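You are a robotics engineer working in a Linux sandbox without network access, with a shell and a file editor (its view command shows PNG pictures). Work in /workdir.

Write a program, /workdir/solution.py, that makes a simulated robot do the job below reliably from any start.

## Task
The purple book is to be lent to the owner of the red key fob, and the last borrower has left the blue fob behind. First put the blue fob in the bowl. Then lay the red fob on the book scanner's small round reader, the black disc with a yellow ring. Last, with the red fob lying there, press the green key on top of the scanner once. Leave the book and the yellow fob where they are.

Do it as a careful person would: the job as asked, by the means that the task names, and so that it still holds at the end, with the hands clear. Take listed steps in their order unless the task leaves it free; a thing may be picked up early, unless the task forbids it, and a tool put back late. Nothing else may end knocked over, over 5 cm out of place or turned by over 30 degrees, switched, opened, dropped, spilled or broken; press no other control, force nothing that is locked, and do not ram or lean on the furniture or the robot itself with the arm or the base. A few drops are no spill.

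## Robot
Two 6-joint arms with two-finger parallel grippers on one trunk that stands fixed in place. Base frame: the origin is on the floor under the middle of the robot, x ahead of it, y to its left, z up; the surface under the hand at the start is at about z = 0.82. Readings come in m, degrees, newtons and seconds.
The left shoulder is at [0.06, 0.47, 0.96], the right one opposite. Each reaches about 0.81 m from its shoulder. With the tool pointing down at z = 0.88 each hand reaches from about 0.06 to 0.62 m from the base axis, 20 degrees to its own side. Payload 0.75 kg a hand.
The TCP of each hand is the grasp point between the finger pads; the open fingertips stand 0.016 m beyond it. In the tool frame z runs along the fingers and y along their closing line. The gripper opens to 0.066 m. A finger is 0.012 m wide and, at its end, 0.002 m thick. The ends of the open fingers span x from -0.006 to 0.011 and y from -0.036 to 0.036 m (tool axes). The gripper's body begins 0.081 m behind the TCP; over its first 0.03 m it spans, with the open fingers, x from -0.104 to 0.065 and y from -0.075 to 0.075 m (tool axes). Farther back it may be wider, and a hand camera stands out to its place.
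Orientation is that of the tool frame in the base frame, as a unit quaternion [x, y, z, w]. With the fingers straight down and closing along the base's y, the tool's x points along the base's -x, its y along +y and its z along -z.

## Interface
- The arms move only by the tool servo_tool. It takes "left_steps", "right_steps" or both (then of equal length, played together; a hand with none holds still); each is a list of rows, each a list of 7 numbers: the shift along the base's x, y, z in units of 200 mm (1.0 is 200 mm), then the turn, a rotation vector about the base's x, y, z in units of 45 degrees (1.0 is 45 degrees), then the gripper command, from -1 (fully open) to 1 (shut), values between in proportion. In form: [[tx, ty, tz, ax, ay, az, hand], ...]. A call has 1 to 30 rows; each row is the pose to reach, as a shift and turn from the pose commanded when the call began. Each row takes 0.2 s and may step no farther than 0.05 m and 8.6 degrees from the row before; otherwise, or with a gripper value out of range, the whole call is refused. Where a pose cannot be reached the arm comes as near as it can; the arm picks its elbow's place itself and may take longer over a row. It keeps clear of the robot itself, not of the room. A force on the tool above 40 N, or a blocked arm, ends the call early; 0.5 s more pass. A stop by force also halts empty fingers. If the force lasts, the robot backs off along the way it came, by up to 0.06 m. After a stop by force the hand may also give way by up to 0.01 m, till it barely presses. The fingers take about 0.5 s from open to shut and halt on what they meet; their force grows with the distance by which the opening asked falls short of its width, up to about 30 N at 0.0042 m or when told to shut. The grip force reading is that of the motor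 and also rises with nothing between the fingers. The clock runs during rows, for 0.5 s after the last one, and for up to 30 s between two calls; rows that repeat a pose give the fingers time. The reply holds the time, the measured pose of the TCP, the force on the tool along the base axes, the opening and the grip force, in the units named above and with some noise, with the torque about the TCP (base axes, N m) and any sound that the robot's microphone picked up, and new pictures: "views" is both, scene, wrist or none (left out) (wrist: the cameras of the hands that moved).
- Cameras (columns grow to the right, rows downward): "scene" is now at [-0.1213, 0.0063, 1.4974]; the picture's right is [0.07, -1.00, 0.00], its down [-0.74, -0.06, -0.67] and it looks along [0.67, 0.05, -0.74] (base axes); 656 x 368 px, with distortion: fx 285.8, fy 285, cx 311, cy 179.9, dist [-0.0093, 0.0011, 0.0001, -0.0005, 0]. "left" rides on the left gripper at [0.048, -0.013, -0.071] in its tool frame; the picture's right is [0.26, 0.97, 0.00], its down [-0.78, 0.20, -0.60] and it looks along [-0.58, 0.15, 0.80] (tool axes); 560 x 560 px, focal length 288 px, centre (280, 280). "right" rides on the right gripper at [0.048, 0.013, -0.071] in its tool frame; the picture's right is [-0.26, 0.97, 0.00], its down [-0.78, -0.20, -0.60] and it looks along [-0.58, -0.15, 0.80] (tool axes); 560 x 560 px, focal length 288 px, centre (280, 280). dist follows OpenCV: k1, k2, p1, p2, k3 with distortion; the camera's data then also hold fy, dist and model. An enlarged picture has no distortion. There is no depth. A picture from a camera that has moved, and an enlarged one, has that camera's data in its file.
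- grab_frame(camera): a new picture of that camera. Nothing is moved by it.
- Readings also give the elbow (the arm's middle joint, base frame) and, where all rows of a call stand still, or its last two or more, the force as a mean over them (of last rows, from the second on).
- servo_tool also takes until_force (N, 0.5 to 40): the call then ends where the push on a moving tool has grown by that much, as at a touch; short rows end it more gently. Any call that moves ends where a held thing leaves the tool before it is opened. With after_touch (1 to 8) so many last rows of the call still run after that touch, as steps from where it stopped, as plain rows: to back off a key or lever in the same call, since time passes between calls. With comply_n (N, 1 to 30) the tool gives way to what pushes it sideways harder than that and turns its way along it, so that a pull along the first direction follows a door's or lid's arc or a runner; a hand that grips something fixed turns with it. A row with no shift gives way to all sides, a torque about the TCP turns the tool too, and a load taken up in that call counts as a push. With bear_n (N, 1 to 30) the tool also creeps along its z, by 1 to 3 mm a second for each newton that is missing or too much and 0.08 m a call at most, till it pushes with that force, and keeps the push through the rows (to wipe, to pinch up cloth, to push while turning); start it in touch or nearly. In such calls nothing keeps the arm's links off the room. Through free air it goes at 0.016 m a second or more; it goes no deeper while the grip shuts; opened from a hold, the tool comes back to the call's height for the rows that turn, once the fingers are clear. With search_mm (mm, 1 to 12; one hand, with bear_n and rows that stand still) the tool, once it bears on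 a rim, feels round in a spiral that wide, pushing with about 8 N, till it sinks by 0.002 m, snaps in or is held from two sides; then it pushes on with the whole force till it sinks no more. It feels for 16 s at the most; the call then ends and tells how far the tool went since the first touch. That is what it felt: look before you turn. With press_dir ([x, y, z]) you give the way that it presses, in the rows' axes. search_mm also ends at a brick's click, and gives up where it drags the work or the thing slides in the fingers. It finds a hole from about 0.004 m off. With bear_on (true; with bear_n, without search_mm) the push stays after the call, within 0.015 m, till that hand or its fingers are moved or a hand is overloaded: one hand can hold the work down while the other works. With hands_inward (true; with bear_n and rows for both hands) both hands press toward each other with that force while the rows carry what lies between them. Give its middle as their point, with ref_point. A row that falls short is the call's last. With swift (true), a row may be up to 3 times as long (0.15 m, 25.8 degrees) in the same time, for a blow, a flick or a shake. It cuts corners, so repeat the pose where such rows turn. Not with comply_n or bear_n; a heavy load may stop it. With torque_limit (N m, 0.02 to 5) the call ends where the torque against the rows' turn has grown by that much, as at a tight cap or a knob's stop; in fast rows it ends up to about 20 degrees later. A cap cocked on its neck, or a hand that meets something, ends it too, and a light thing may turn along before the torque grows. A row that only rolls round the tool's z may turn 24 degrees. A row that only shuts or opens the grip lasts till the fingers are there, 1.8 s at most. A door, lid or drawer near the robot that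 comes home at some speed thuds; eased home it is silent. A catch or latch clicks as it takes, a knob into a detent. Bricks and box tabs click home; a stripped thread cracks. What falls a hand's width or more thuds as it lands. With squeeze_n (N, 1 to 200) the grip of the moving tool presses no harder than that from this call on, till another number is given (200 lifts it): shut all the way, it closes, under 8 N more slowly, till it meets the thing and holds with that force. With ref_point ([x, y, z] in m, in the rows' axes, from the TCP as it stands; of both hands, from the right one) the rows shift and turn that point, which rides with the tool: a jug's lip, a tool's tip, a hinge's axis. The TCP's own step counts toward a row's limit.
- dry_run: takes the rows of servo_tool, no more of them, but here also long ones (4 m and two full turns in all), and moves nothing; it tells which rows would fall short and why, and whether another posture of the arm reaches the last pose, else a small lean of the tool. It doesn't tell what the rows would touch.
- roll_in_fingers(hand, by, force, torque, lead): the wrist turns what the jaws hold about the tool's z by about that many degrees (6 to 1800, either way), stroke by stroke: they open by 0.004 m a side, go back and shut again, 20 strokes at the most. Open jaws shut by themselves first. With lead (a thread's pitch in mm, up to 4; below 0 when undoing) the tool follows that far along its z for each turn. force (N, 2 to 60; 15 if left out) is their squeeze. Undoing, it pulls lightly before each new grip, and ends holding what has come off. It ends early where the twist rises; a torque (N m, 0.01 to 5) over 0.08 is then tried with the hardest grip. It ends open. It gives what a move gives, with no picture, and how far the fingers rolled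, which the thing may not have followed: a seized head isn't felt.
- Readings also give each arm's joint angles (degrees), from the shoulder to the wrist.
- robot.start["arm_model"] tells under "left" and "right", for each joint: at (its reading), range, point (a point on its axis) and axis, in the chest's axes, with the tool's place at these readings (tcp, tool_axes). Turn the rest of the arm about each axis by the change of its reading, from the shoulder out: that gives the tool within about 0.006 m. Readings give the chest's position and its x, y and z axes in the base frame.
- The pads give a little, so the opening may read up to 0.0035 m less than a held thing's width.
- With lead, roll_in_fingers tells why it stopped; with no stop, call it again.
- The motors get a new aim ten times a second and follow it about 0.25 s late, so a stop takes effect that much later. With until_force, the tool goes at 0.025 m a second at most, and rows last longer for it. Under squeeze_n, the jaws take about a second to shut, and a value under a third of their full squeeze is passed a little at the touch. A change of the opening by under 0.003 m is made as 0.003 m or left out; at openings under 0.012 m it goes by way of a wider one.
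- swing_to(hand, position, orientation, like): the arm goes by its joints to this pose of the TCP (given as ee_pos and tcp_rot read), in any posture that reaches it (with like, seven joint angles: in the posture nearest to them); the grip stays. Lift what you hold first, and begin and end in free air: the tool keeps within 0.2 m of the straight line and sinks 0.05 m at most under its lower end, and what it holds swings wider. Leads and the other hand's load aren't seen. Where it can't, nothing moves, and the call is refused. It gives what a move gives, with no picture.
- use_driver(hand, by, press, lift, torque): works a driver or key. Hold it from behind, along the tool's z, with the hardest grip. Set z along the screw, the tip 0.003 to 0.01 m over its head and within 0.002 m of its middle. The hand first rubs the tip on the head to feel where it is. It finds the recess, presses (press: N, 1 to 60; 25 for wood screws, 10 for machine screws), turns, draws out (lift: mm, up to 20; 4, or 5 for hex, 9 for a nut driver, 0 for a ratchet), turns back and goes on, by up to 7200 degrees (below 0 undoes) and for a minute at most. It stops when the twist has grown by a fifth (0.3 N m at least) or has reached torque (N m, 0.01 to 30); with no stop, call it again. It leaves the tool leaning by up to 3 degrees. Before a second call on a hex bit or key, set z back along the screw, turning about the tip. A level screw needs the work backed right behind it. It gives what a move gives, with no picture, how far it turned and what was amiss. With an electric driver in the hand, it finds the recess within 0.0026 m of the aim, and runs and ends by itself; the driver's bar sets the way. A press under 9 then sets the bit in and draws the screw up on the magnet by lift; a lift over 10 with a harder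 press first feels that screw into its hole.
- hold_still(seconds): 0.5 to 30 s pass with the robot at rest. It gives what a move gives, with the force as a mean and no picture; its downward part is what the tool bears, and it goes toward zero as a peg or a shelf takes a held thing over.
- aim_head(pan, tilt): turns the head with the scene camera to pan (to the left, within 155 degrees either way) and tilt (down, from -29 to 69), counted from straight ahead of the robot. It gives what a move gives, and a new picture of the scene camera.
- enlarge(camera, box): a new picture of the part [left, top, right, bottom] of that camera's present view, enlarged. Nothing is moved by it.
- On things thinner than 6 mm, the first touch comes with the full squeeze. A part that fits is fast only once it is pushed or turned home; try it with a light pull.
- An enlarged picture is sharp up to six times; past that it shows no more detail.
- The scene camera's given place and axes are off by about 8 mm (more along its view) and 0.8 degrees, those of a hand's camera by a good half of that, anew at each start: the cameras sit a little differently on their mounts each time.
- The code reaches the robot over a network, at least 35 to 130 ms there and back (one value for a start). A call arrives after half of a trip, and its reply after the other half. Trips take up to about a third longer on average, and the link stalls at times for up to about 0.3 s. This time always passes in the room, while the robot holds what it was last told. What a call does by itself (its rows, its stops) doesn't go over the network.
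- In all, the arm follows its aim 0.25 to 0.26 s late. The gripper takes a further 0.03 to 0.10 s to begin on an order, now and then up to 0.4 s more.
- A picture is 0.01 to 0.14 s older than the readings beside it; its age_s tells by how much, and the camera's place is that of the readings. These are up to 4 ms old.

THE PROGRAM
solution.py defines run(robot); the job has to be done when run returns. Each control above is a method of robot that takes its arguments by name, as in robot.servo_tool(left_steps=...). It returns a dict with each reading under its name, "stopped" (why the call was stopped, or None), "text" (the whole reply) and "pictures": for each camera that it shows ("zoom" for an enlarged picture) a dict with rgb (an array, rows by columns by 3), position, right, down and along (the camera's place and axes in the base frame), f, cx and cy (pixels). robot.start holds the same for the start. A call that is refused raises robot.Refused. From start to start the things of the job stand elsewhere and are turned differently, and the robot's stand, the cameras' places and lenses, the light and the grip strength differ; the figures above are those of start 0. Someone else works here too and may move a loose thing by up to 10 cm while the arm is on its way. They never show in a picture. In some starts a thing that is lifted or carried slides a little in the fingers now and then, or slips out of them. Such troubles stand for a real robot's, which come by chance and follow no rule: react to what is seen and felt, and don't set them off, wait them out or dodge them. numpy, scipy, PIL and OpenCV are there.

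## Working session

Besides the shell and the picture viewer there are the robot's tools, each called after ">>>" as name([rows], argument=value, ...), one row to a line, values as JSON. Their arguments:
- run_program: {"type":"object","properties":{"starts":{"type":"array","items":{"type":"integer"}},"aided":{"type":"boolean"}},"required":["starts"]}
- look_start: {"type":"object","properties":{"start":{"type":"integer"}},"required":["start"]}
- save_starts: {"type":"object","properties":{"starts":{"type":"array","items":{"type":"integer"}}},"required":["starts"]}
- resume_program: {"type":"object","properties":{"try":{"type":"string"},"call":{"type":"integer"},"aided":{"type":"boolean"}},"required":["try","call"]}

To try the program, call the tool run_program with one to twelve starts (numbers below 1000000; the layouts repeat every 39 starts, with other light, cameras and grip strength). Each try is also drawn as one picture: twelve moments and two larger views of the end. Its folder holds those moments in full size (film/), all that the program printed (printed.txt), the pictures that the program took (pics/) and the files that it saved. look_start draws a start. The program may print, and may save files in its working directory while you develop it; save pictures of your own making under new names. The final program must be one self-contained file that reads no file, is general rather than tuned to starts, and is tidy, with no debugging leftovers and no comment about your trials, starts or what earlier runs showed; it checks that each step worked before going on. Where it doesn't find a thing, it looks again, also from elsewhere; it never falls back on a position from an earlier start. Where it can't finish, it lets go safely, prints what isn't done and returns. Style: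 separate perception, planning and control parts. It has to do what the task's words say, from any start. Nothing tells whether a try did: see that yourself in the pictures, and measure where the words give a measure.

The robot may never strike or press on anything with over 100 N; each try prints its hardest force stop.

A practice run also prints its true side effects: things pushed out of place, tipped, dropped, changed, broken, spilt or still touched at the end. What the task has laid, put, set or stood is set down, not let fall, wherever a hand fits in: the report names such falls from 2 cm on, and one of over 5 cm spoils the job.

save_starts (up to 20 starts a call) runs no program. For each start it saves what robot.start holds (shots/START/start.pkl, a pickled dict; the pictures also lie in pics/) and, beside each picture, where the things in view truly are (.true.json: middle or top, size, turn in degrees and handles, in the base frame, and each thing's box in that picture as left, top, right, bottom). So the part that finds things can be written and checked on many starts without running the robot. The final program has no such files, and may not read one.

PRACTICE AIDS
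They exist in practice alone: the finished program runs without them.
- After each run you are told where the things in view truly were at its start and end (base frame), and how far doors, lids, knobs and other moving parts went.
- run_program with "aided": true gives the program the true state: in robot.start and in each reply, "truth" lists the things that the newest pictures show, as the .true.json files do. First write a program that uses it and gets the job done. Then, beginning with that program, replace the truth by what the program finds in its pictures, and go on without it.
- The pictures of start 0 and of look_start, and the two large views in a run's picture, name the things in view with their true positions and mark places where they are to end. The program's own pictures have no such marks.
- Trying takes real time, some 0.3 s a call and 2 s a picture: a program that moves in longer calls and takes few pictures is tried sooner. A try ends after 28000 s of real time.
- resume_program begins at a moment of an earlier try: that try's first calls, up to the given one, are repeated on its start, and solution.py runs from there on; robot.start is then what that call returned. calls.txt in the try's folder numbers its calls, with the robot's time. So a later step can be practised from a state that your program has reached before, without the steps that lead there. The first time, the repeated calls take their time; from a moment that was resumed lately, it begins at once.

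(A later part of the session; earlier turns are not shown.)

View /tmp/m.png

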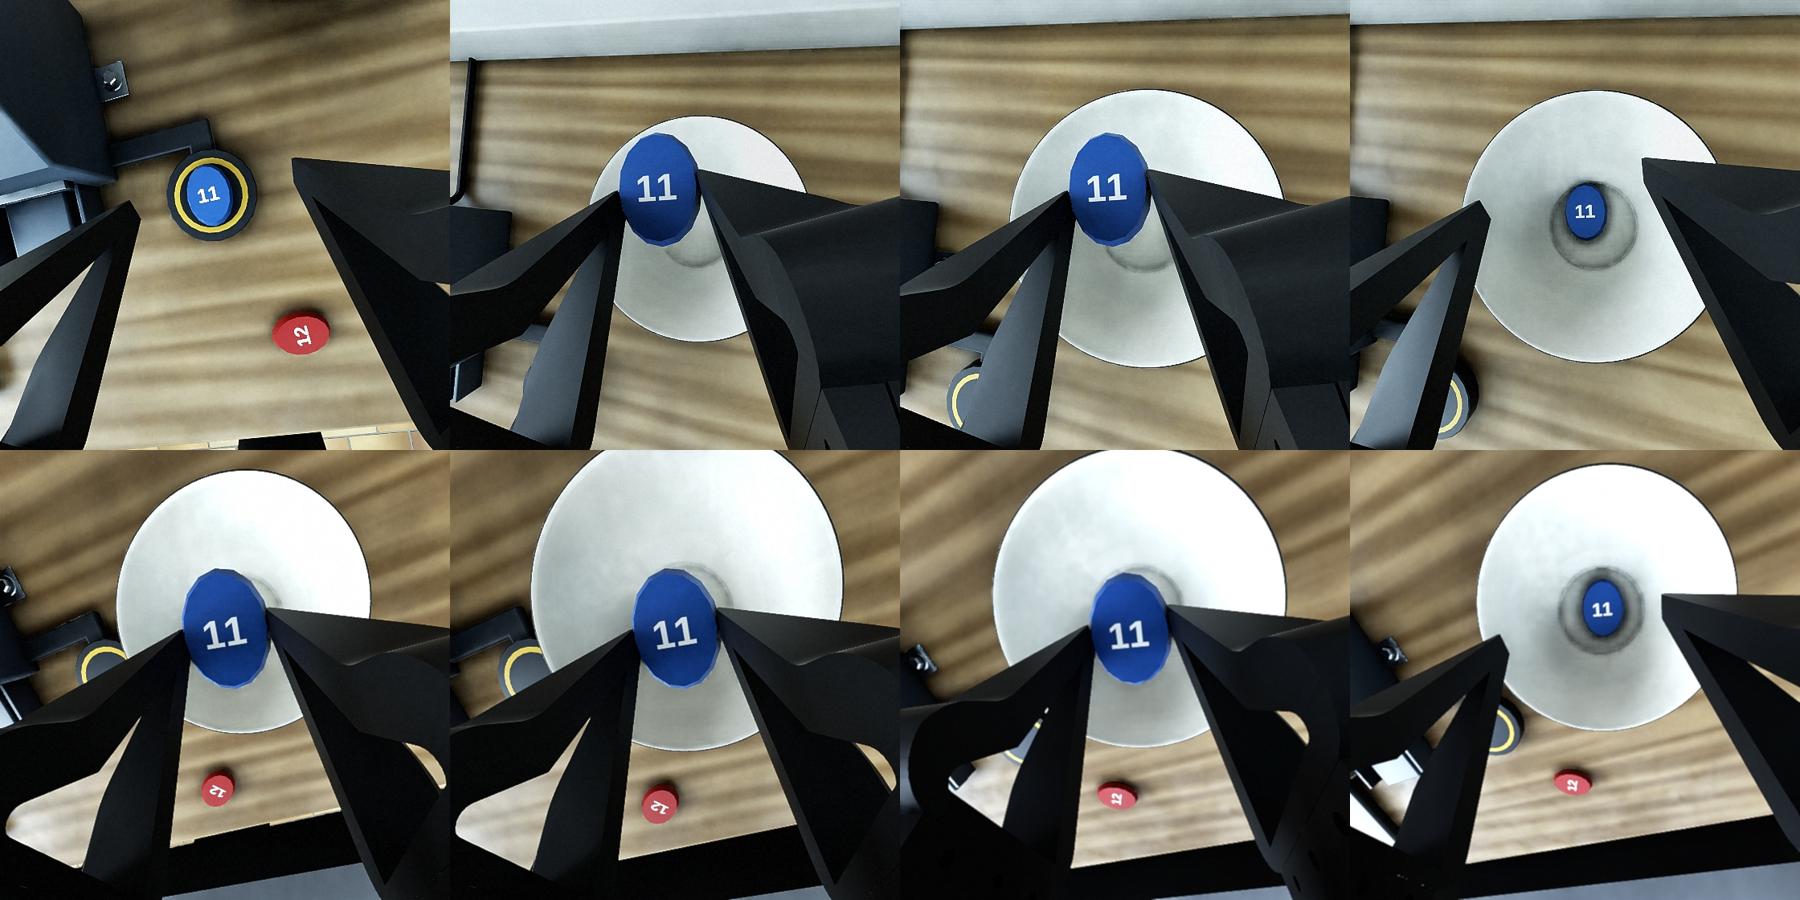

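```bash
cd /workdir/dev; ls; cat build.sh; wc -l p*.py; cat p1_perception.py
```

```text
build.sh
col.py
harness.py
lib0.py
lib1.py
mkx.py
mont.py
p1_perception.py
p2_planning.py
p3_arm.py
p4_job.py
per0.py
summ.py
t1.py
t2.py
t3.py
t4.py
t5.py
t6.py
t7.py
x1.py
#!/bin/bash
cd /workdir/dev
if [ "$1" = final ]; then cat p1_perception.py p2_planning.py p3_arm.py p4_job.py > ../solution.py
else cat p1_perception.py p2_planning.py p3_arm.py p4_job.py harness.py > ../solution.py; fi
python3 -m py_compile ../solution.py && wc -l ../solution.py
  319 p1_perception.py
  318 p2_planning.py
  167 p3_arm.py
  258 p4_job.py
   58 per0.py
 1120 total
"""Lend a book: blue fob into the bowl, red fob onto the reader, then the green key.

The head camera gives a rough map of the desk. Each hand then works with its own
camera on top, so that it looks straight down between the fingertips, and measures
its target against those fingertips. The right hand moves the fobs, the left one
presses the key. Lengths are in metres, angles in degrees, places in the base frame.
"""
from dataclasses import dataclass, replace
from itertools import product

import cv2
import numpy as np
from scipy.ndimage import map_coordinates
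from scipy.optimize import least_squares
from scipy.spatial.transform import Rotation

UP = np.array([0.0, 0.0, 1.0])


class Setback(Exception):
    """A step went wrong; it may be tried again after a new look."""


def about_z(angle):
    c, s = np.cos(np.radians(angle)), np.sin(np.radians(angle))
    return np.array([[c, -s, 0], [s, c, 0], [0, 0, 1]])


def about_y(angle):
    c, s = np.cos(np.radians(angle)), np.sin(np.radians(angle))
    return np.array([[c, 0, s], [0, 1, 0], [-s, 0, c]])


def bearing(vector):
    return np.degrees(np.arctan2(vector[1], vector[0]))


def turn_between(a, b):
    return abs((a - b + 180) % 360 - 180)


def apart(a, b):
    """Level distance between two places."""
    return float(np.hypot(a[0] - b[0], a[1] - b[1]))


# ------------------------------------------------------------------ the things


@dataclass(frozen=True)
class Shape:
    """An upright elliptic puck, or a level circle, as it shows in a picture."""
    name: str
    colour: str
    long: float       # half axes
    short: float
    wall: float       # height of the side wall that shows in the same colour
    filled: tuple     # radii between which the colour is seen
    empty: tuple      # radii between which it is not


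BLUE_FOB = Shape("blue fob", "blue", 0.0214, 0.0158, 0.007, (0, 0.016), (0.027, 0.033))
RED_FOB = replace(BLUE_FOB, name="red fob", colour="red")
YELLOW_FOB = replace(BLUE_FOB, name="yellow fob", colour="yellow")
RING = Shape("reader", "yellow", 0.0279, 0.0279, 0.0, (0.023, 0.027), (0.030, 0.034))
GREEN_KEY = Shape("green key", "green", 0.0128, 0.0128, 0.005, (0, 0.012), (0.018, 0.023))
BOWL = Shape("bowl", "white", 0.074, 0.074, 0.0, (0.040, 0.067), (0.081, 0.093))
FOBS = (BLUE_FOB, RED_FOB, YELLOW_FOB)

DESK_Z = 0.82
DESK_MIDDLE, DESK_RADIUS = np.array([0.47, -0.10, DESK_Z]), 0.42
FOB_HEIGHT = 0.009
READER_Z, READER_RADIUS = DESK_Z + 0.015, 0.033
KEY_Z = DESK_Z + 0.120
BOWL_RIM_Z, BOWL_FLOOR_Z, BOWL_FLOOR_RADIUS = DESK_Z + 0.068, DESK_Z + 0.0065, 0.025

# The scanner in its own axes, counted from the middle of its reader.
KEY_FROM_READER = np.array([0.093, 0.170, KEY_Z - READER_Z])
BLUE_KEY_FROM_READER = KEY_FROM_READER - [0, 0.060, 0]
SLIP_FROM_READER = np.array([0.0, 0.140, 0.015])
SCANNER_BLOCKS = (  # x from, x to, y from, y to, height over the desk
    (0.060, 0.170, 0.078, 0.205, 0.125),    # housing with the keys
    (0.040, 0.060, 0.078, 0.205, 0.100),    # display
    (0.020, 0.040, 0.078, 0.205, 0.075),
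    (-0.025, 0.020, 0.095, 0.185, 0.045),   # slip tray
    (0.030, 0.052, -0.010, 0.078, 0.010),   # the reader's bracket
    (0.000, 0.118, 0.205, 0.390, 0.048),    # book
    (-0.130, 0.130, 0.240, 0.500, 0.015),   # book pad
)

# The fingertips in the tool frame.
TIP_Z = 0.016
TIP_FRONT_X, TIP_BACK_X = 0.0072, -0.0024
FULL_OPENING = 0.066


# ------------------------------------------------------------------ perception


@dataclass
class Sighting:
    top: np.ndarray   # middle of the top face
    yaw: float        # direction of the long axis
    support: float    # share of the outline that was found in the picture


def balanced(rgb):
    """The picture without its colour cast, judged by the wood of the desk."""
    rgb = rgb.astype(np.float32)
    r, g, b = np.moveaxis(rgb + 1, -1, 0)
    wood = (r > 50) & (r < 245) & (g > 0.68 * r) & (g < r) & (b > 0.55 * g) & (b < 0.82 * g)
    if wood.mean() < 0.05:
        return rgb
    typical = np.median(rgb[wood], axis=0)
    gains = np.array([1.0, 0.84, 0.59]) * typical[0] / typical
    return rgb * (gains * np.clip(145 / typical[0], 0.8, 1.3)).astype(np.float32)


class View:
    """A picture with a pinhole model of its camera."""

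    def __init__(self, picture, shift=0.0):
        self.rgb = balanced(picture["rgb"])
        self.position = np.asarray(picture["position"], float) + shift
        u, _, vt = np.linalg.svd(np.column_stack([picture[k] for k in ("right", "down", "along")]))
        self.axes = u @ vt
        self.f = picture["f"]
        self.centre = np.array([picture["cx"], picture["cy"]]) - 0.5

    def project(self, points):
        local = (np.asarray(points) - self.position) @ self.axes
        return self.centre + self.f * local[..., :2] / np.maximum(local[..., 2:], 1e-3)

    def along_ray(self, point, z):
        """Where the line of sight through a point has the height z."""
        ray = point - self.position
        return self.position + ray * (z - self.position[2]) / ray[2]


def sample(image, pixels, outside=0.0):
    return map_coordinates(image, [pixels[..., 1], pixels[..., 0]], order=1, cval=outside)


def ramp(value, low, high):
    return np.clip((value - low) / (high - low), 0, 1)


def colour_share(rgb, colour):
    """How surely each pixel has the colour, from 0 to 1."""
    r, g, b = np.moveaxis(cv2.GaussianBlur(rgb, (0, 0), 0.8) + 1, -1, 0)
    if colour == "red":
        return ramp(g / r, 0.68, 0.50) * ramp((g - b) / r, 0.22, 0.12) * ramp(r, 40, 70)
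    if colour == "blue":
        return ramp(r / b, 0.60, 0.45) * ramp(g / b, 0.88, 0.78) * ramp(b, 55, 90)
    if colour == "green":
        return ramp(r / g, 0.85, 0.68) * ramp(b / g, 0.98, 0.85) * ramp(g, 30, 55)
    if colour == "yellow":
        return ramp(b / g, 0.68, 0.50) * ramp(g / r, 0.66, 0.76) * ramp(g, 70, 110)
    low, high = np.minimum(np.minimum(r, g), b), np.maximum(np.maximum(r, g), b)
    return ramp(low / high, 0.74, 0.84) * ramp(low, 75, 115)


def colour_strength(rgb, colour):
    """A measure that is linear in the pixel values and drops at the colour's edge."""
    r, g, b = np.moveaxis(cv2.GaussianBlur(rgb, (0, 0), 0.8), -1, 0)
    strength = {"red": r - 1.35 * g + 0.35 * b, "blue": b - r, "green": g - 0.3 * r - 0.7 * b,
                "yellow": 0.5 * (r + g) - b, "white": 2 * b - r}[colour]
    return np.maximum(strength, 0)


def outline(view, shape, top, yaw):
    """Pixels on the silhouette of a shape, and their outward normals."""
    turn = np.linspace(0, 2 * np.pi, 72, endpoint=False)
    outward = np.column_stack([np.cos(turn), np.sin(turn), np.zeros_like(turn)])
    half_axes = np.array([shape.long, shape.short, 0])
    stretched = outward @ about_z(yaw) * half_axes
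    stretched /= np.linalg.norm(stretched, axis=1, keepdims=True)
    points = top + (stretched * half_axes) @ about_z(yaw).T
    points[:, 2] -= shape.wall * (np.sum(outward * (view.position - points), axis=1) > 0)
    pixels = view.project(points)
    tangent = view.project(points + 0.0002 * np.cross(UP, outward)) - pixels
    normals = np.column_stack([-tangent[:, 1], tangent[:, 0]])
    return pixels, normals / (np.linalg.norm(normals, axis=1, keepdims=True) + 1e-12)


def edge_points(strength, pixels, normals, reach):
    """The steepest drop of the strength along each normal, and whether it is a clear one."""
    steps = np.arange(-reach - 1, reach + 1.01, 0.25)
    profile = sample(strength, pixels[:, None] + steps[:, None] * normals[:, None], np.nan)
    drop, steps = profile[:, :-8] - profile[:, 8:], steps[4:-4]
    clear = np.isfinite(drop).all(axis=1)
    drop = np.nan_to_num(drop)
    peak, at = drop.max(axis=1), steps[drop.argmax(axis=1)]
    weight = np.maximum(drop - 0.6 * peak[:, None], 0) * (abs(steps - at[:, None]) < 3) + 1e-9
    offset = (weight * steps).sum(axis=1) / weight.sum(axis=1)
    clear &= peak > max(0.25 * np.percentile(peak, 80), 4)
    return pixels + offset[:, None] * normals, clear


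def fit_outline(view, strength, shape, top, yaw, height_doubt):
    """Fit a shape to the edges near a first guess; its size tells how far away it is."""
    first = np.append(top, yaw)
    state = first.copy()
    pixels_per_m = view.f / np.linalg.norm(top - view.position)
    tolerance = max(1.0, 0.035 * shape.long * pixels_per_m)
    for share in (0.25, 0.15, 0.08, 0.08):
        pixels, normals = outline(view, shape, state[:3], state[3])
        reach = max(3, round(share * shape.long * pixels_per_m))
        edges, clear = edge_points(strength, pixels, normals, reach)
        if clear.sum() < 15:
            return Sighting(top, yaw, 0.0)

        def misses(x):
            return np.sum((outline(view, shape, x[:3], x[3])[0] - edges) * normals, axis=1)[clear]

        def residuals(x):
            return np.append(misses(x), [(x[2] - first[2]) / height_doubt, (x[3] - yaw) / 200])

        state = least_squares(residuals, state, loss="cauchy", f_scale=0.6 * tolerance,
                              x_scale=[0.001, 0.001, 0.001, 3], max_nfev=25).x
    return Sighting(state[:3], state[3], float(np.sum(abs(misses(state)) < tolerance) / len(pixels)))


def find(view, shape, level, around, radius, height_doubt=0.01):
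    """All sightings of a shape whose top is near a level and a place, the best first."""
    cell = max(0.001, shape.long / 25)
    margin = shape.empty[1]
    span = np.arange(-radius - margin, radius + margin, cell)
    dx, dy = np.meshgrid(span, span, indexing="ij")
    grid = np.stack([around[0] + dx, around[1] + dy, np.full_like(dx, level)], axis=-1)
    plan = sample(colour_share(view.rgb, shape.colour), view.project(grid)).astype(np.float32)

    ticks = np.arange(-round(margin / cell), round(margin / cell) + 1) * cell
    distance = np.hypot(*np.meshgrid(ticks, ticks))
    filled, empty = ((distance >= a) & (distance <= b) for a, b in (shape.filled, shape.empty))
    score = cv2.filter2D(plan, -1, (filled / filled.sum() - empty / empty.sum()).astype(np.float32))
    score[np.hypot(dx, dy) > radius] = 0

    strength = colour_strength(view.rgb, shape.colour)
    sightings = []
    for _ in range(4):
        best = np.unravel_index(score.argmax(), score.shape)
        if score[best] < 0.25:
            break
        offsets = grid[..., :2] - grid[best][:2]
        away = np.linalg.norm(offsets, axis=-1)
        score[away < 1.5 * shape.long] = 0
        near = away < shape.empty[0]
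        spread = np.cov(offsets[near].T, aweights=plan[near] + 1e-6)
        yaw = bearing(np.linalg.eigh(spread)[1][:, 1])
        sighting = fit_outline(view, strength, shape, grid[best], yaw, height_doubt)
        size_error = abs(sighting.top[2] - level) / (view.position[2] - level)
        if sighting.support >= 0.45 and size_error < 0.2:
            sightings.append(sighting)
    return sorted(sightings, key=lambda s: -s.support)


def find_at_level(view, shape, level, around, radius):
    """Like find, for a view from so far off that the known level says more than the size."""
    sightings = find(view, shape, level, around, radius, height_doubt=0.02)
    return [replace(s, top=view.along_ray(s.top, level)) for s in sightings]


def find_scanner(view):
    """The reader and the green key, as the pair that lies as they do on the scanner."""
    pairs = []
    for key in find_at_level(view, GREEN_KEY, KEY_Z, DESK_MIDDLE, DESK_RADIUS):
        for ring in find_at_level(view, RING, READER_Z, key.top, 0.23):
            if abs(apart(key.top, ring.top) - np.hypot(*KEY_FROM_READER[:2])) < 0.015:
                pairs.append((ring, key))
    return max(pairs, key=lambda pair: pair[0].support + pair[1].support, default=None)


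def shows_paper(view, place):
    """Whether a patch of white paper lies at a place."""
    ticks = np.linspace(-0.015, 0.015, 15)
    patch = place + np.stack(np.meshgrid(ticks, ticks, [0.0]), axis=-1).reshape(-1, 3)
    return sample(colour_share(view.rgb, "white"), view.project(patch)).mean() > 0.25


def fingertip_edges(opening):
    """Points on the edges that outline both fingertips, and the edges' directions (tool frame)."""
    points, directions = [], []
    for side in (-1, 1):
        front = np.array([TIP_FRONT_X, side * opening / 2, TIP_Z])
        back = np.array([TIP_BACK_X, side * opening / 2, TIP_Z])
        outer = front + [0, side * 0.0012, 0]
        for start, end in ((outer + [0.0063, side * 0.0066, -0.025], outer), (front, back),
                           (back, back + [-0.0043, 0, -0.025])):
            share = np.linspace(0.08, 0.92, 12)[:, None]
            points.append(start + share * (end - start))
            directions.append(np.tile(side * (start - end), (len(share), 1)))
    return np.vstack(points), np.vstack(directions)


def camera_mount_error(view, tcp, rotation, opening, brightest):
    """How far a hand camera sits from its given place (tool frame), and how sure that is.

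    It is the shift that lays the fingertips' edges on the dark fingers in the picture.
    """
    points, directions = fingertip_edges(opening)
    points, directions = tcp + points @ rotation.T, directions @ rotation.T
    tangent = view.project(points + 0.01 * directions) - view.project(points)
    normals = np.column_stack([tangent[:, 1], -tangent[:, 0]])
    normals *= 1.3 / np.linalg.norm(normals, axis=1, keepdims=True)
    image = cv2.GaussianBlur(brightest, (0, 0), 0.8)
    scale = cv2.GaussianBlur(cv2.dilate(image, np.ones((13, 13))), (0, 0), 3) + 20
    best = np.zeros(3)
    for step, count in ((0.001, 13), (0.0002, 6)):
        ticks = np.arange(-count, count + 1) * step
        shifts = best + np.stack(np.meshgrid(ticks, ticks, ticks), axis=-1).reshape(-1, 3)
        pixels = view.project(points - (shifts @ rotation.T)[:, None])
        contrast = sample(image, pixels + normals) - sample(image, pixels - normals)
        contrast /= sample(scale, pixels, 255.0)
        score = np.tanh(2 * contrast).mean(axis=1) - 300 * np.sum(shifts ** 2, axis=1)
        best = shifts[score.argmax()]
    return best, float(score.max())
```

```bash
cd /workdir/dev; cat p2_planning.py p3_arm.py
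```

```text
# -------------------------------------------------------------------- planning

SHOULDER = {"left": np.array([0.06, 0.47, 0.96]), "right": np.array([0.06, -0.47, 0.96])}
MIRROR = {"left": -1, "right": 1}
UPPER_ARM, FOREARM, HAND, ELBOW_CRANK = 0.3059, 0.3000, 0.1998, 11.23
JOINT_LOW = np.array([-170, -100, 24, -150, 18, -168])
JOINT_HIGH = np.array([170, 66, 172, 150, 120, 168])


def forward_kinematics(side, joints):
    """Place and rotation of the TCP."""
    waist, shoulder, elbow, forearm_roll, wrist, hand_roll = joints
    plane = about_z(MIRROR[side] * waist)
    upper, fore = plane @ about_y(shoulder + ELBOW_CRANK), plane @ about_y(shoulder + elbow)
    tool = fore @ about_z(MIRROR[side] * forearm_roll) @ about_y(wrist) @ about_z(MIRROR[side] * hand_roll)
    return SHOULDER[side] + UPPER_ARM * upper[:, 2] + FOREARM * fore[:, 2] + HAND * tool[:, 2], tool


def inverse_kinematics(side, tcp, rotation):
    """Elbow-up joint angles for a pose of the TCP, or None beyond the arm's reach."""
    wrist = tcp - HAND * rotation[:, 2] - SHOULDER[side]
    cos_bend = (wrist @ wrist - UPPER_ARM ** 2 - FOREARM ** 2) / (2 * UPPER_ARM * FOREARM)
    if abs(cos_bend) >= 1:
        return None
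    bend = np.arccos(cos_bend)
    upper = (np.arctan2(np.hypot(wrist[0], wrist[1]), wrist[2])
             - np.arctan2(FOREARM * np.sin(bend), UPPER_ARM + FOREARM * cos_bend))
    local = (about_z(bearing(wrist)) @ about_y(np.degrees(upper + bend))).T @ rotation
    return np.array([MIRROR[side] * bearing(wrist),
                     np.degrees(upper) - ELBOW_CRANK,
                     np.degrees(bend) + ELBOW_CRANK,
                     MIRROR[side] * bearing(local[:, 2]),
                     np.degrees(np.arccos(np.clip(local[2, 2], -1, 1))),
                     MIRROR[side] * bearing([-local[2, 0], local[2, 1]])])


def leaning(heading, lean):
    """Fingers down and leaning toward a heading, closing level, with the camera on top."""
    return about_z(heading) @ about_y(180 - lean) @ about_z(180)


TIP = np.array([TIP_BACK_X, 0.0, TIP_Z])   # between the lowest corners of the leaning fingertips


def joints_for(side, tip, rotation):
    return inverse_kinematics(side, tip - rotation @ TIP, rotation)


def tip_pose(side, joints):
    tcp, rotation = forward_kinematics(side, joints)
    return tcp + rotation @ TIP, rotation


def within_limits(joints):
    return joints is not None and bool(np.all((joints > JOINT_LOW) & (joints < JOINT_HIGH)))


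def straight_path(side, start, goal):
    """Joint angles that take the fingertips along a straight line while the hand turns."""
    (tip_a, rotation_a), (tip_b, rotation_b) = tip_pose(side, start), tip_pose(side, goal)
    count = int(max(np.linalg.norm(tip_b - tip_a) / 0.025, np.max(abs(goal - start)) / 6)) + 1
    path = []
    for share in np.arange(1, count + 1) / count:
        joints = start + share * (goal - start)
        tip, rotation = tip_pose(side, joints)
        on_line = joints_for(side, tip_a + share * (tip_b - tip_a), rotation)
        if on_line is not None and np.max(abs(on_line - joints)) < 30 and abs(on_line[5]) < 172:
            joints = on_line
        path.append(joints)
    return path


def box_points(xs, ys, zs):
    ticks = [np.linspace(a, b, int(abs(b - a) / 0.012) + 2) for a, b in (xs, ys, zs)]
    return np.stack(np.meshgrid(*ticks), axis=-1).reshape(-1, 3)


HAND_BODY = np.vstack([box_points((-0.024, 0.024), (-0.075, 0.075), (-0.081, -0.110)),   # rail
                       box_points((-0.104, -0.055), (-0.023, 0.023), (-0.092, -0.130)),  # housing
                       box_points((0.036, 0.062), (-0.025, 0.025), (-0.058, -0.081))])   # camera


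def finger_points(opening):
    """Points on the edges of both fingers (tool frame)."""
    points = []
    for back in (0.0, 0.006, 0.014, 0.025, 0.040, 0.055, 0.070, 0.085):
        for x in (TIP_BACK_X - 0.21 * back, TIP_FRONT_X + 0.28 * min(back, 0.06)):
            for y in (opening / 2, opening / 2 + 0.002 + 0.3 * back):
                points += [[x, y, TIP_Z - back], [x, -y, TIP_Z - back]]
    return np.array(points)


class Desk:
    """What is known of the things on the desk, as a map of heights."""

    def __init__(self):
        self.things = {}

    def top(self, shape):
        return self.things[shape].top

    def note(self, shape, sighting):
        """Enter a thing, at the height that it must have in that place."""
        level = {RING: READER_Z, GREEN_KEY: KEY_Z, BOWL: BOWL_RIM_Z}.get(shape)
        if level is None:
            level = self.support_under(sighting.top) + FOB_HEIGHT
        self.things[shape] = replace(sighting, top=np.append(sighting.top[:2], level))

    def align(self, shape, sighting):
        """Shift the whole map so that a fixed thing lies where a hand sees it."""
        offset = (sighting.top - self.top(shape)) * [1, 1, 0]
        self.things = {k: replace(s, top=s.top + offset) for k, s in self.things.items()}

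    def take_in(self, view):
        """Add the things that are not yet on the map and that a wide view shows."""
        if RING not in self.things:
            scanner = find_scanner(view)
            if scanner is None:
                return
            self.note(RING, scanner[0])
            self.note(GREEN_KEY, scanner[1])
        for shape in (BOWL,) + FOBS:
            if shape in self.things:
                continue
            level = BOWL_RIM_Z if shape is BOWL else DESK_Z + FOB_HEIGHT
            for sighting in find_at_level(view, shape, level, DESK_MIDDLE, DESK_RADIUS):
                if sighting.support > 0.6 and not self.is_blue_key(view, sighting):
                    self.note(shape, sighting if shape is BOWL else self.resting(view, sighting))
                    break

    def is_blue_key(self, view, sighting):
        return apart(view.along_ray(sighting.top, KEY_Z), self.on_scanner(BLUE_KEY_FROM_READER)) < 0.02

    def resting(self, view, fob):
        """A fob moved along its line of sight onto the surface that it lies on."""
        for surface in (READER_Z, BOWL_FLOOR_Z):
            top = view.along_ray(fob.top, surface + FOB_HEIGHT)
            if abs(self.support_under(top) - surface) < 0.004:
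                return replace(fob, top=top)
        return fob

    @property
    def scanner_axes(self):
        return about_z(bearing(self.top(GREEN_KEY) - self.top(RING)) - bearing(KEY_FROM_READER))

    def on_scanner(self, offset):
        return self.top(RING) + self.scanner_axes @ offset

    def height(self, points, margin, ignore=()):
        """Height of whatever stands within a margin of the points."""
        heights = np.full(len(points), DESK_Z)
        if RING in self.things:
            x, y, _ = ((points - self.top(RING)) @ self.scanner_axes).T
            for x0, x1, y0, y1, top in SCANNER_BLOCKS:
                inside = (x > x0 - margin) & (x < x1 + margin) & (y > y0 - margin) & (y < y1 + margin)
                heights[inside] = np.maximum(heights[inside], DESK_Z + top)
        for shape, sighting in self.things.items():
            if shape in ignore or shape is GREEN_KEY:
                continue
            away = np.hypot(*(points - sighting.top)[:, :2].T)
            radius = READER_RADIUS if shape is RING else shape.long + 0.002
            top = np.full(len(points), sighting.top[2])
            if shape is BOWL:
                wall = ramp(away + margin, BOWL_FLOOR_RADIUS, BOWL.long - 0.003) ** 1.6
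                top = BOWL_FLOOR_Z + wall * (BOWL_RIM_Z - BOWL_FLOOR_Z)
            heights = np.where(away < radius + margin, np.maximum(heights, top), heights)
        return heights

    def support_under(self, place):
        """Height of the surface that a fob at this place lies on."""
        return self.height(place[None], 0.0, ignore=FOBS)[0]

    def lies_within(self, fob, shape, distance):
        return (fob in self.things and shape in self.things
                and apart(self.top(fob), self.top(shape)) < distance)

    @property
    def blue_in_bowl(self):
        return self.lies_within(BLUE_FOB, BOWL, 0.05)

    @property
    def red_on_reader(self):
        return self.lies_within(RED_FOB, RING, 0.011)

    def crowding(self, tip, rotation, opening, ignore=()):
        """How near the hand comes to things: 0 when it has room, 1 or more when it would touch."""
        fingers = tip + (finger_points(opening) - TIP) @ rotation.T
        body = tip + (HAND_BODY - TIP) @ rotation.T
        crowding = 0.0
        for margin, weight in ((0.001, 1.0), (0.006, 0.3), (0.012, 0.1)):
            depth = max(np.max(self.height(fingers, margin, ignore) - fingers[:, 2]) - 0.002,
                        np.max(self.height(body, 1.5 * margin, ignore) - body[:, 2]) + margin)
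            if depth > 0:
                crowding += weight * (1 + depth / 0.02)
        return crowding

    def path_is_clear(self, side, path, opening):
        """Whether the hand, and a fob in it, pass well over everything."""
        fob = TIP + box_points((-0.02, 0.025), (-0.02, 0.02), (-0.01, 0.005))
        hand = np.vstack([finger_points(opening), HAND_BODY, fob])
        for joints in path:
            tcp, rotation = forward_kinematics(side, joints)
            points = tcp + hand @ rotation.T
            if np.min(points[:, 2] - self.height(points, 0.025)) < 0.015:
                return False
        return True


def raised(side, joints, height):
    """The posture with the hand lifted toward a height, as far as the arm reaches."""
    tip, rotation = tip_pose(side, joints)
    for z in np.arange(height, tip[2], -0.01):
        higher = joints_for(side, np.append(tip[:2], z), rotation)
        if within_limits(higher) and abs(higher[5] - joints[5]) < 90:
            return higher
    return joints


def plan_route(side, desk, start, goal, opening):
    """From one posture to another: up, across as low as is safe, and down."""
    for height in np.arange(DESK_Z + 0.04, DESK_Z + 0.31, 0.015):
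        first, last = raised(side, start, height), raised(side, goal, height)
        across = straight_path(side, first, last)
        if desk.path_is_clear(side, [first] + across, opening):
            break
    return straight_path(side, start, first) + across + straight_path(side, last, goal)


@dataclass(frozen=True)
class Approach:
    """How the hand comes straight down onto a place."""
    heading: float
    lean: float
    opening: float
    cost: float
    forward: float = 0.0    # where the fingertips end, counted from the place
    lift: float = 0.0

    @property
    def rotation(self):
        return leaning(self.heading, self.lean)

    def tip(self, place):
        return place + about_z(self.heading) @ [self.forward, 0, self.lift]


HOVER = 0.09            # height over a surface from which the hand takes its first look
GRIP_AHEAD = 0.004      # a held fob's middle lies this far ahead of the fingertips
LEANS = range(10, 50, 5)
HEADINGS = range(-180, 180, 10)


def posture_cost(side, tip, rotation, present):
    """How awkward a straight way down onto a place is for the arm, or None if out of reach."""
    low, high = joints_for(side, tip, rotation), joints_for(side, tip + HOVER * UP, rotation)
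    if not (within_limits(low) and within_limits(high)) or abs(low[5] - high[5]) > 60:
        return None
    stretched = max(0.0, 62 - min(low[2], high[2])) / 20
    straight_wrist = max(0.0, 35 - low[4]) / 15
    return stretched ** 2 + straight_wrist ** 2 + abs(high[5] - present[5]) / 300


def best_approach(side, desk, place, options, present, ignore=()):
    """The option that suits the arm best and leaves the hand the most room."""
    reachable = []
    for option in options:
        posture = posture_cost(side, option.tip(place), option.rotation, present)
        if posture is not None:
            reachable.append(replace(option, cost=option.cost + posture))
    if not reachable:
        raise Setback(f"the {side} hand cannot reach {np.round(place, 2)}")
    best = None
    for option in sorted(reachable, key=lambda a: a.cost):
        if best is not None and option.cost >= best.cost:
            break
        cost = option.cost + 6 * desk.crowding(option.tip(place), option.rotation, option.opening, ignore)
        if best is None or cost < best.cost:
            best = replace(option, cost=cost)
    return best


def plan_grip(side, desk, shape, present, wanted_lean):
    """Grip a fob across one of its axes, the short one if possible."""
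    fob = desk.things[shape]
    options = []
    for quarter, skew, lean, gap in product(range(4), range(-20, 21, 5), LEANS, (0.010, 0.005)):
        turn = np.radians(90 * quarter + skew)
        width = 2 * np.hypot(shape.short * np.cos(turn), shape.long * np.sin(turn))
        cost = (1.5 * (quarter % 2) + (skew / 15) ** 2 + ((lean - wanted_lean) / 12) ** 2
                + (0.010 - gap) * 200)
        options.append(Approach(fob.yaw + np.degrees(turn), lean, min(width + 2 * gap, 0.060),
                                cost, forward=-GRIP_AHEAD))
    return best_approach(side, desk, fob.top - FOB_HEIGHT * UP, options, present, ignore=(shape,))


def plan_laying(side, desk, place, present, opening, grip_lean):
    """Lay a held fob down flat, with about the lean that it was gripped with."""
    options = [Approach(heading, lean, opening, ((lean - grip_lean) / 7) ** 2, forward=-GRIP_AHEAD)
               for heading, lean in product(HEADINGS, LEANS)]
    return best_approach(side, desk, place, options, present, ignore=(BLUE_FOB, RED_FOB))


def plan_into_bowl(side, desk, present, opening, grip_lean):
    """Reach into the bowl, down to its floor if the hand fits in."""
    options = [Approach(heading, lean, opening, ((lean - grip_lean) / 15) ** 2 + lift * 150, forward, lift)
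               for heading, lean, forward, lift
               in product(HEADINGS, LEANS, (-GRIP_AHEAD, 0.006), (0.0, 0.005, 0.010, 0.016))]
    floor = np.append(desk.top(BOWL)[:2], BOWL_FLOOR_Z)
    return best_approach(side, desk, floor, options, present, ignore=(BLUE_FOB,))


def plan_press(side, desk, present):
    """Come down on the green key with shut fingers."""
    options = [Approach(heading, lean, 0.0, ((lean - 20) / 20) ** 2, forward=-0.002)
               for heading, lean in product(HEADINGS, LEANS)]
    return best_approach(side, desk, desk.top(GREEN_KEY) + 0.005 * UP, options, present)


# --------------------------------------------------------------------- control


class Head:
    """Takes enlarged pictures of the desk with the scene camera."""

    def __init__(self, robot):
        self.robot = robot
        self.position = np.array(robot.start["pictures"]["scene"]["position"])

    def look_at(self, place, half_width):
        ray = place - self.position
        tilt = np.degrees(np.arctan2(-ray[2], np.hypot(ray[0], ray[1])))
        reply = self.robot.aim_head(pan=float(bearing(ray)), tilt=float(min(tilt, 69)))
        view = View(reply["pictures"]["scene"])
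        self.position = view.position
        size = np.array(view.rgb.shape[1::-1])
        half = size / size[0] * view.f * half_width / np.linalg.norm(place - view.position)
        corners = np.clip(view.project(place) + np.outer([-1, 1], half), 0, size)
        reply = self.robot.enlarge(camera="scene", box=corners.round().astype(int).ravel().tolist())
        return View(reply["pictures"]["zoom"])


class Arm:
    """Moves one soft arm by its joint angles, making up for their sag and friction."""

    FRICTION = np.array([0.1, 0.9, 0.35, 0.2, 0.15, 0.2])   # each joint trails its command this far at least
    STEP = 0.0025                                           # of a hand that feels its way down

    def __init__(self, robot, side):
        self.robot, self.side = robot, side
        self.reading = robot.start
        self.command = self.joints
        self.sag = np.zeros(6)
        self.opening = FULL_OPENING
        self.clicks = 0
        self.mount_error = np.zeros(3)
        self.brightest = balanced(robot.start["pictures"][side]["rgb"]).max(axis=2)

    def read(self, name):
        return self.reading[f"{self.side}_{name}"]

    @property
    def tcp(self):
        return np.array(self.read("ee_pos"))

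    @property
    def rotation(self):
        return Rotation.from_quat(self.read("tcp_rot")).as_matrix()

    @property
    def tip(self):
        return self.tcp + self.rotation @ TIP

    @property
    def joints(self):
        joints = inverse_kinematics(self.side, self.tcp, self.rotation)
        return np.delete(self.read("joint angles"), 2) if joints is None else joints

    @property
    def push(self):
        """Upward force on the hand, the joints' friction included."""
        return self.read("contact_force")[2]

    @property
    def holds_fob(self):
        return self.opening == 0 and 0.024 < self.read("width") < 0.050

    def send(self, commands, **options):
        """Play commanded joint angles as rows of the servo."""
        dense = []
        for last, joints in zip([self.command] + commands, commands):
            (a, turn_a), (b, turn_b) = (forward_kinematics(self.side, q) for q in (last, joints))
            turn = np.degrees(Rotation.from_matrix(turn_b @ turn_a.T).magnitude())
            count = int(max(np.linalg.norm(b - a) / 0.04, turn / 7.5)) + 1
            dense += [last + (joints - last) * (k + 1) / count for k in range(count)]
        grip = float(np.clip(1 - 2 * self.opening / FULL_OPENING, -1, 1))
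        for first in range(0, len(dense), 22):
            origin, start = forward_kinematics(self.side, self.command)
            part, rows = dense[first:first + 22], []
            for joints in part:
                tcp, rotation = forward_kinematics(self.side, joints)
                turn = Rotation.from_matrix(rotation @ start.T).as_rotvec(degrees=True)
                rows.append(((tcp - origin) / 0.2).tolist() + (turn / 45).tolist() + [grip])
            self.reading = self.robot.servo_tool(**{f"{self.side}_steps": rows}, **options)
            self.clicks += "click" in self.reading["text"]
            if self.reading["stopped"]:
                self.command = self.joints - self.sag
                raise Setback(f"the {self.side} arm stopped: {self.reading['stopped']}")
            self.command = part[-1]

    def follow(self, path):
        """Go through joint angles, commanding each joint ahead by what it will trail."""
        reached, way = self.joints, np.zeros(6)
        command, commands = self.command, []
        for goal in path:
            moving = abs(goal - reached) > 0.12
            if moving.any():
                way = np.where(moving, np.sign(goal - reached), way)
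                reached = np.where(moving, goal, reached)
                command = np.where(moving, goal - self.sag + way * self.FRICTION, command)
                commands.append(command)
        self.send(commands + [command])
        self.sag = np.where(way != 0, self.joints - self.command + way * self.FRICTION, self.sag)

    def posture(self, tip, rotation):
        joints = joints_for(self.side, tip, rotation)
        if joints is None:
            raise Setback(f"the {self.side} hand cannot reach {np.round(tip, 2)}")
        joints[5] += 360 * round((self.joints[5] - joints[5]) / 360) * (abs(joints[5]) > JOINT_HIGH[5])
        return joints

    def move(self, tip, rotation, tolerance=None):
        """Take the fingertips straight to a place; correct till they are over it within a tolerance."""
        goal = self.posture(tip, rotation)
        self.follow(straight_path(self.side, self.joints, goal))
        for _ in range(3):
            if tolerance is None or np.linalg.norm((self.tip - tip) * [1, 1, 0.5]) < tolerance:
                break
            self.follow([goal])

    def rise(self, height):
        self.follow(straight_path(self.side, self.joints, raised(self.side, self.joints, height)))

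    def step_down(self, depth):
        tcp, rotation = forward_kinematics(self.side, self.command)
        self.send([self.posture(tcp + rotation @ TIP - depth * UP, rotation)] * 2)

    def touch_down(self, level):
        """Feel the way down to a surface that is expected at a level, and rest lightly on it."""
        heights, free = [self.tip[2]], max(self.push, 5.0)
        while heights[-1] > level - 0.005 and len(heights) < 16:
            self.step_down(self.STEP)
            heights.append(self.tip[2])
            stalled = len(heights) > 2 and heights[-3] - heights[-1] < 0.7 * self.STEP
            if stalled and (heights[-1] < level + 0.003 or self.push > free + 6):
                self.step_down(-2 * self.STEP)
                break

    def press(self, level):
        """Push down in one steady stroke till a key, whose top is at a level, has clicked."""
        clicks = self.clicks
        for _ in range(24):
            self.step_down(0.003)
            if self.clicks > clicks:
                self.step_down(0.003)
                break
            if self.tip[2] < level - 0.010 or self.push > 28:
                break

    def set_fingers(self, opening):
        if opening != self.opening:
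            self.opening = opening
            self.send([self.command] * 4)

    def look(self):
        """A picture from the hand's camera, at its calibrated place."""
        self.send([self.command], views="wrist")
        picture = self.reading["pictures"][self.side]
        if self.opening == FULL_OPENING:
            view = View(picture)
            self.brightest = np.maximum(self.brightest, view.rgb.max(axis=2))
            self.mount_error, self.contrast = camera_mount_error(
                view, self.tcp, self.rotation, self.read("width"), self.brightest)
        return View(picture, self.rotation @ self.mount_error)
```

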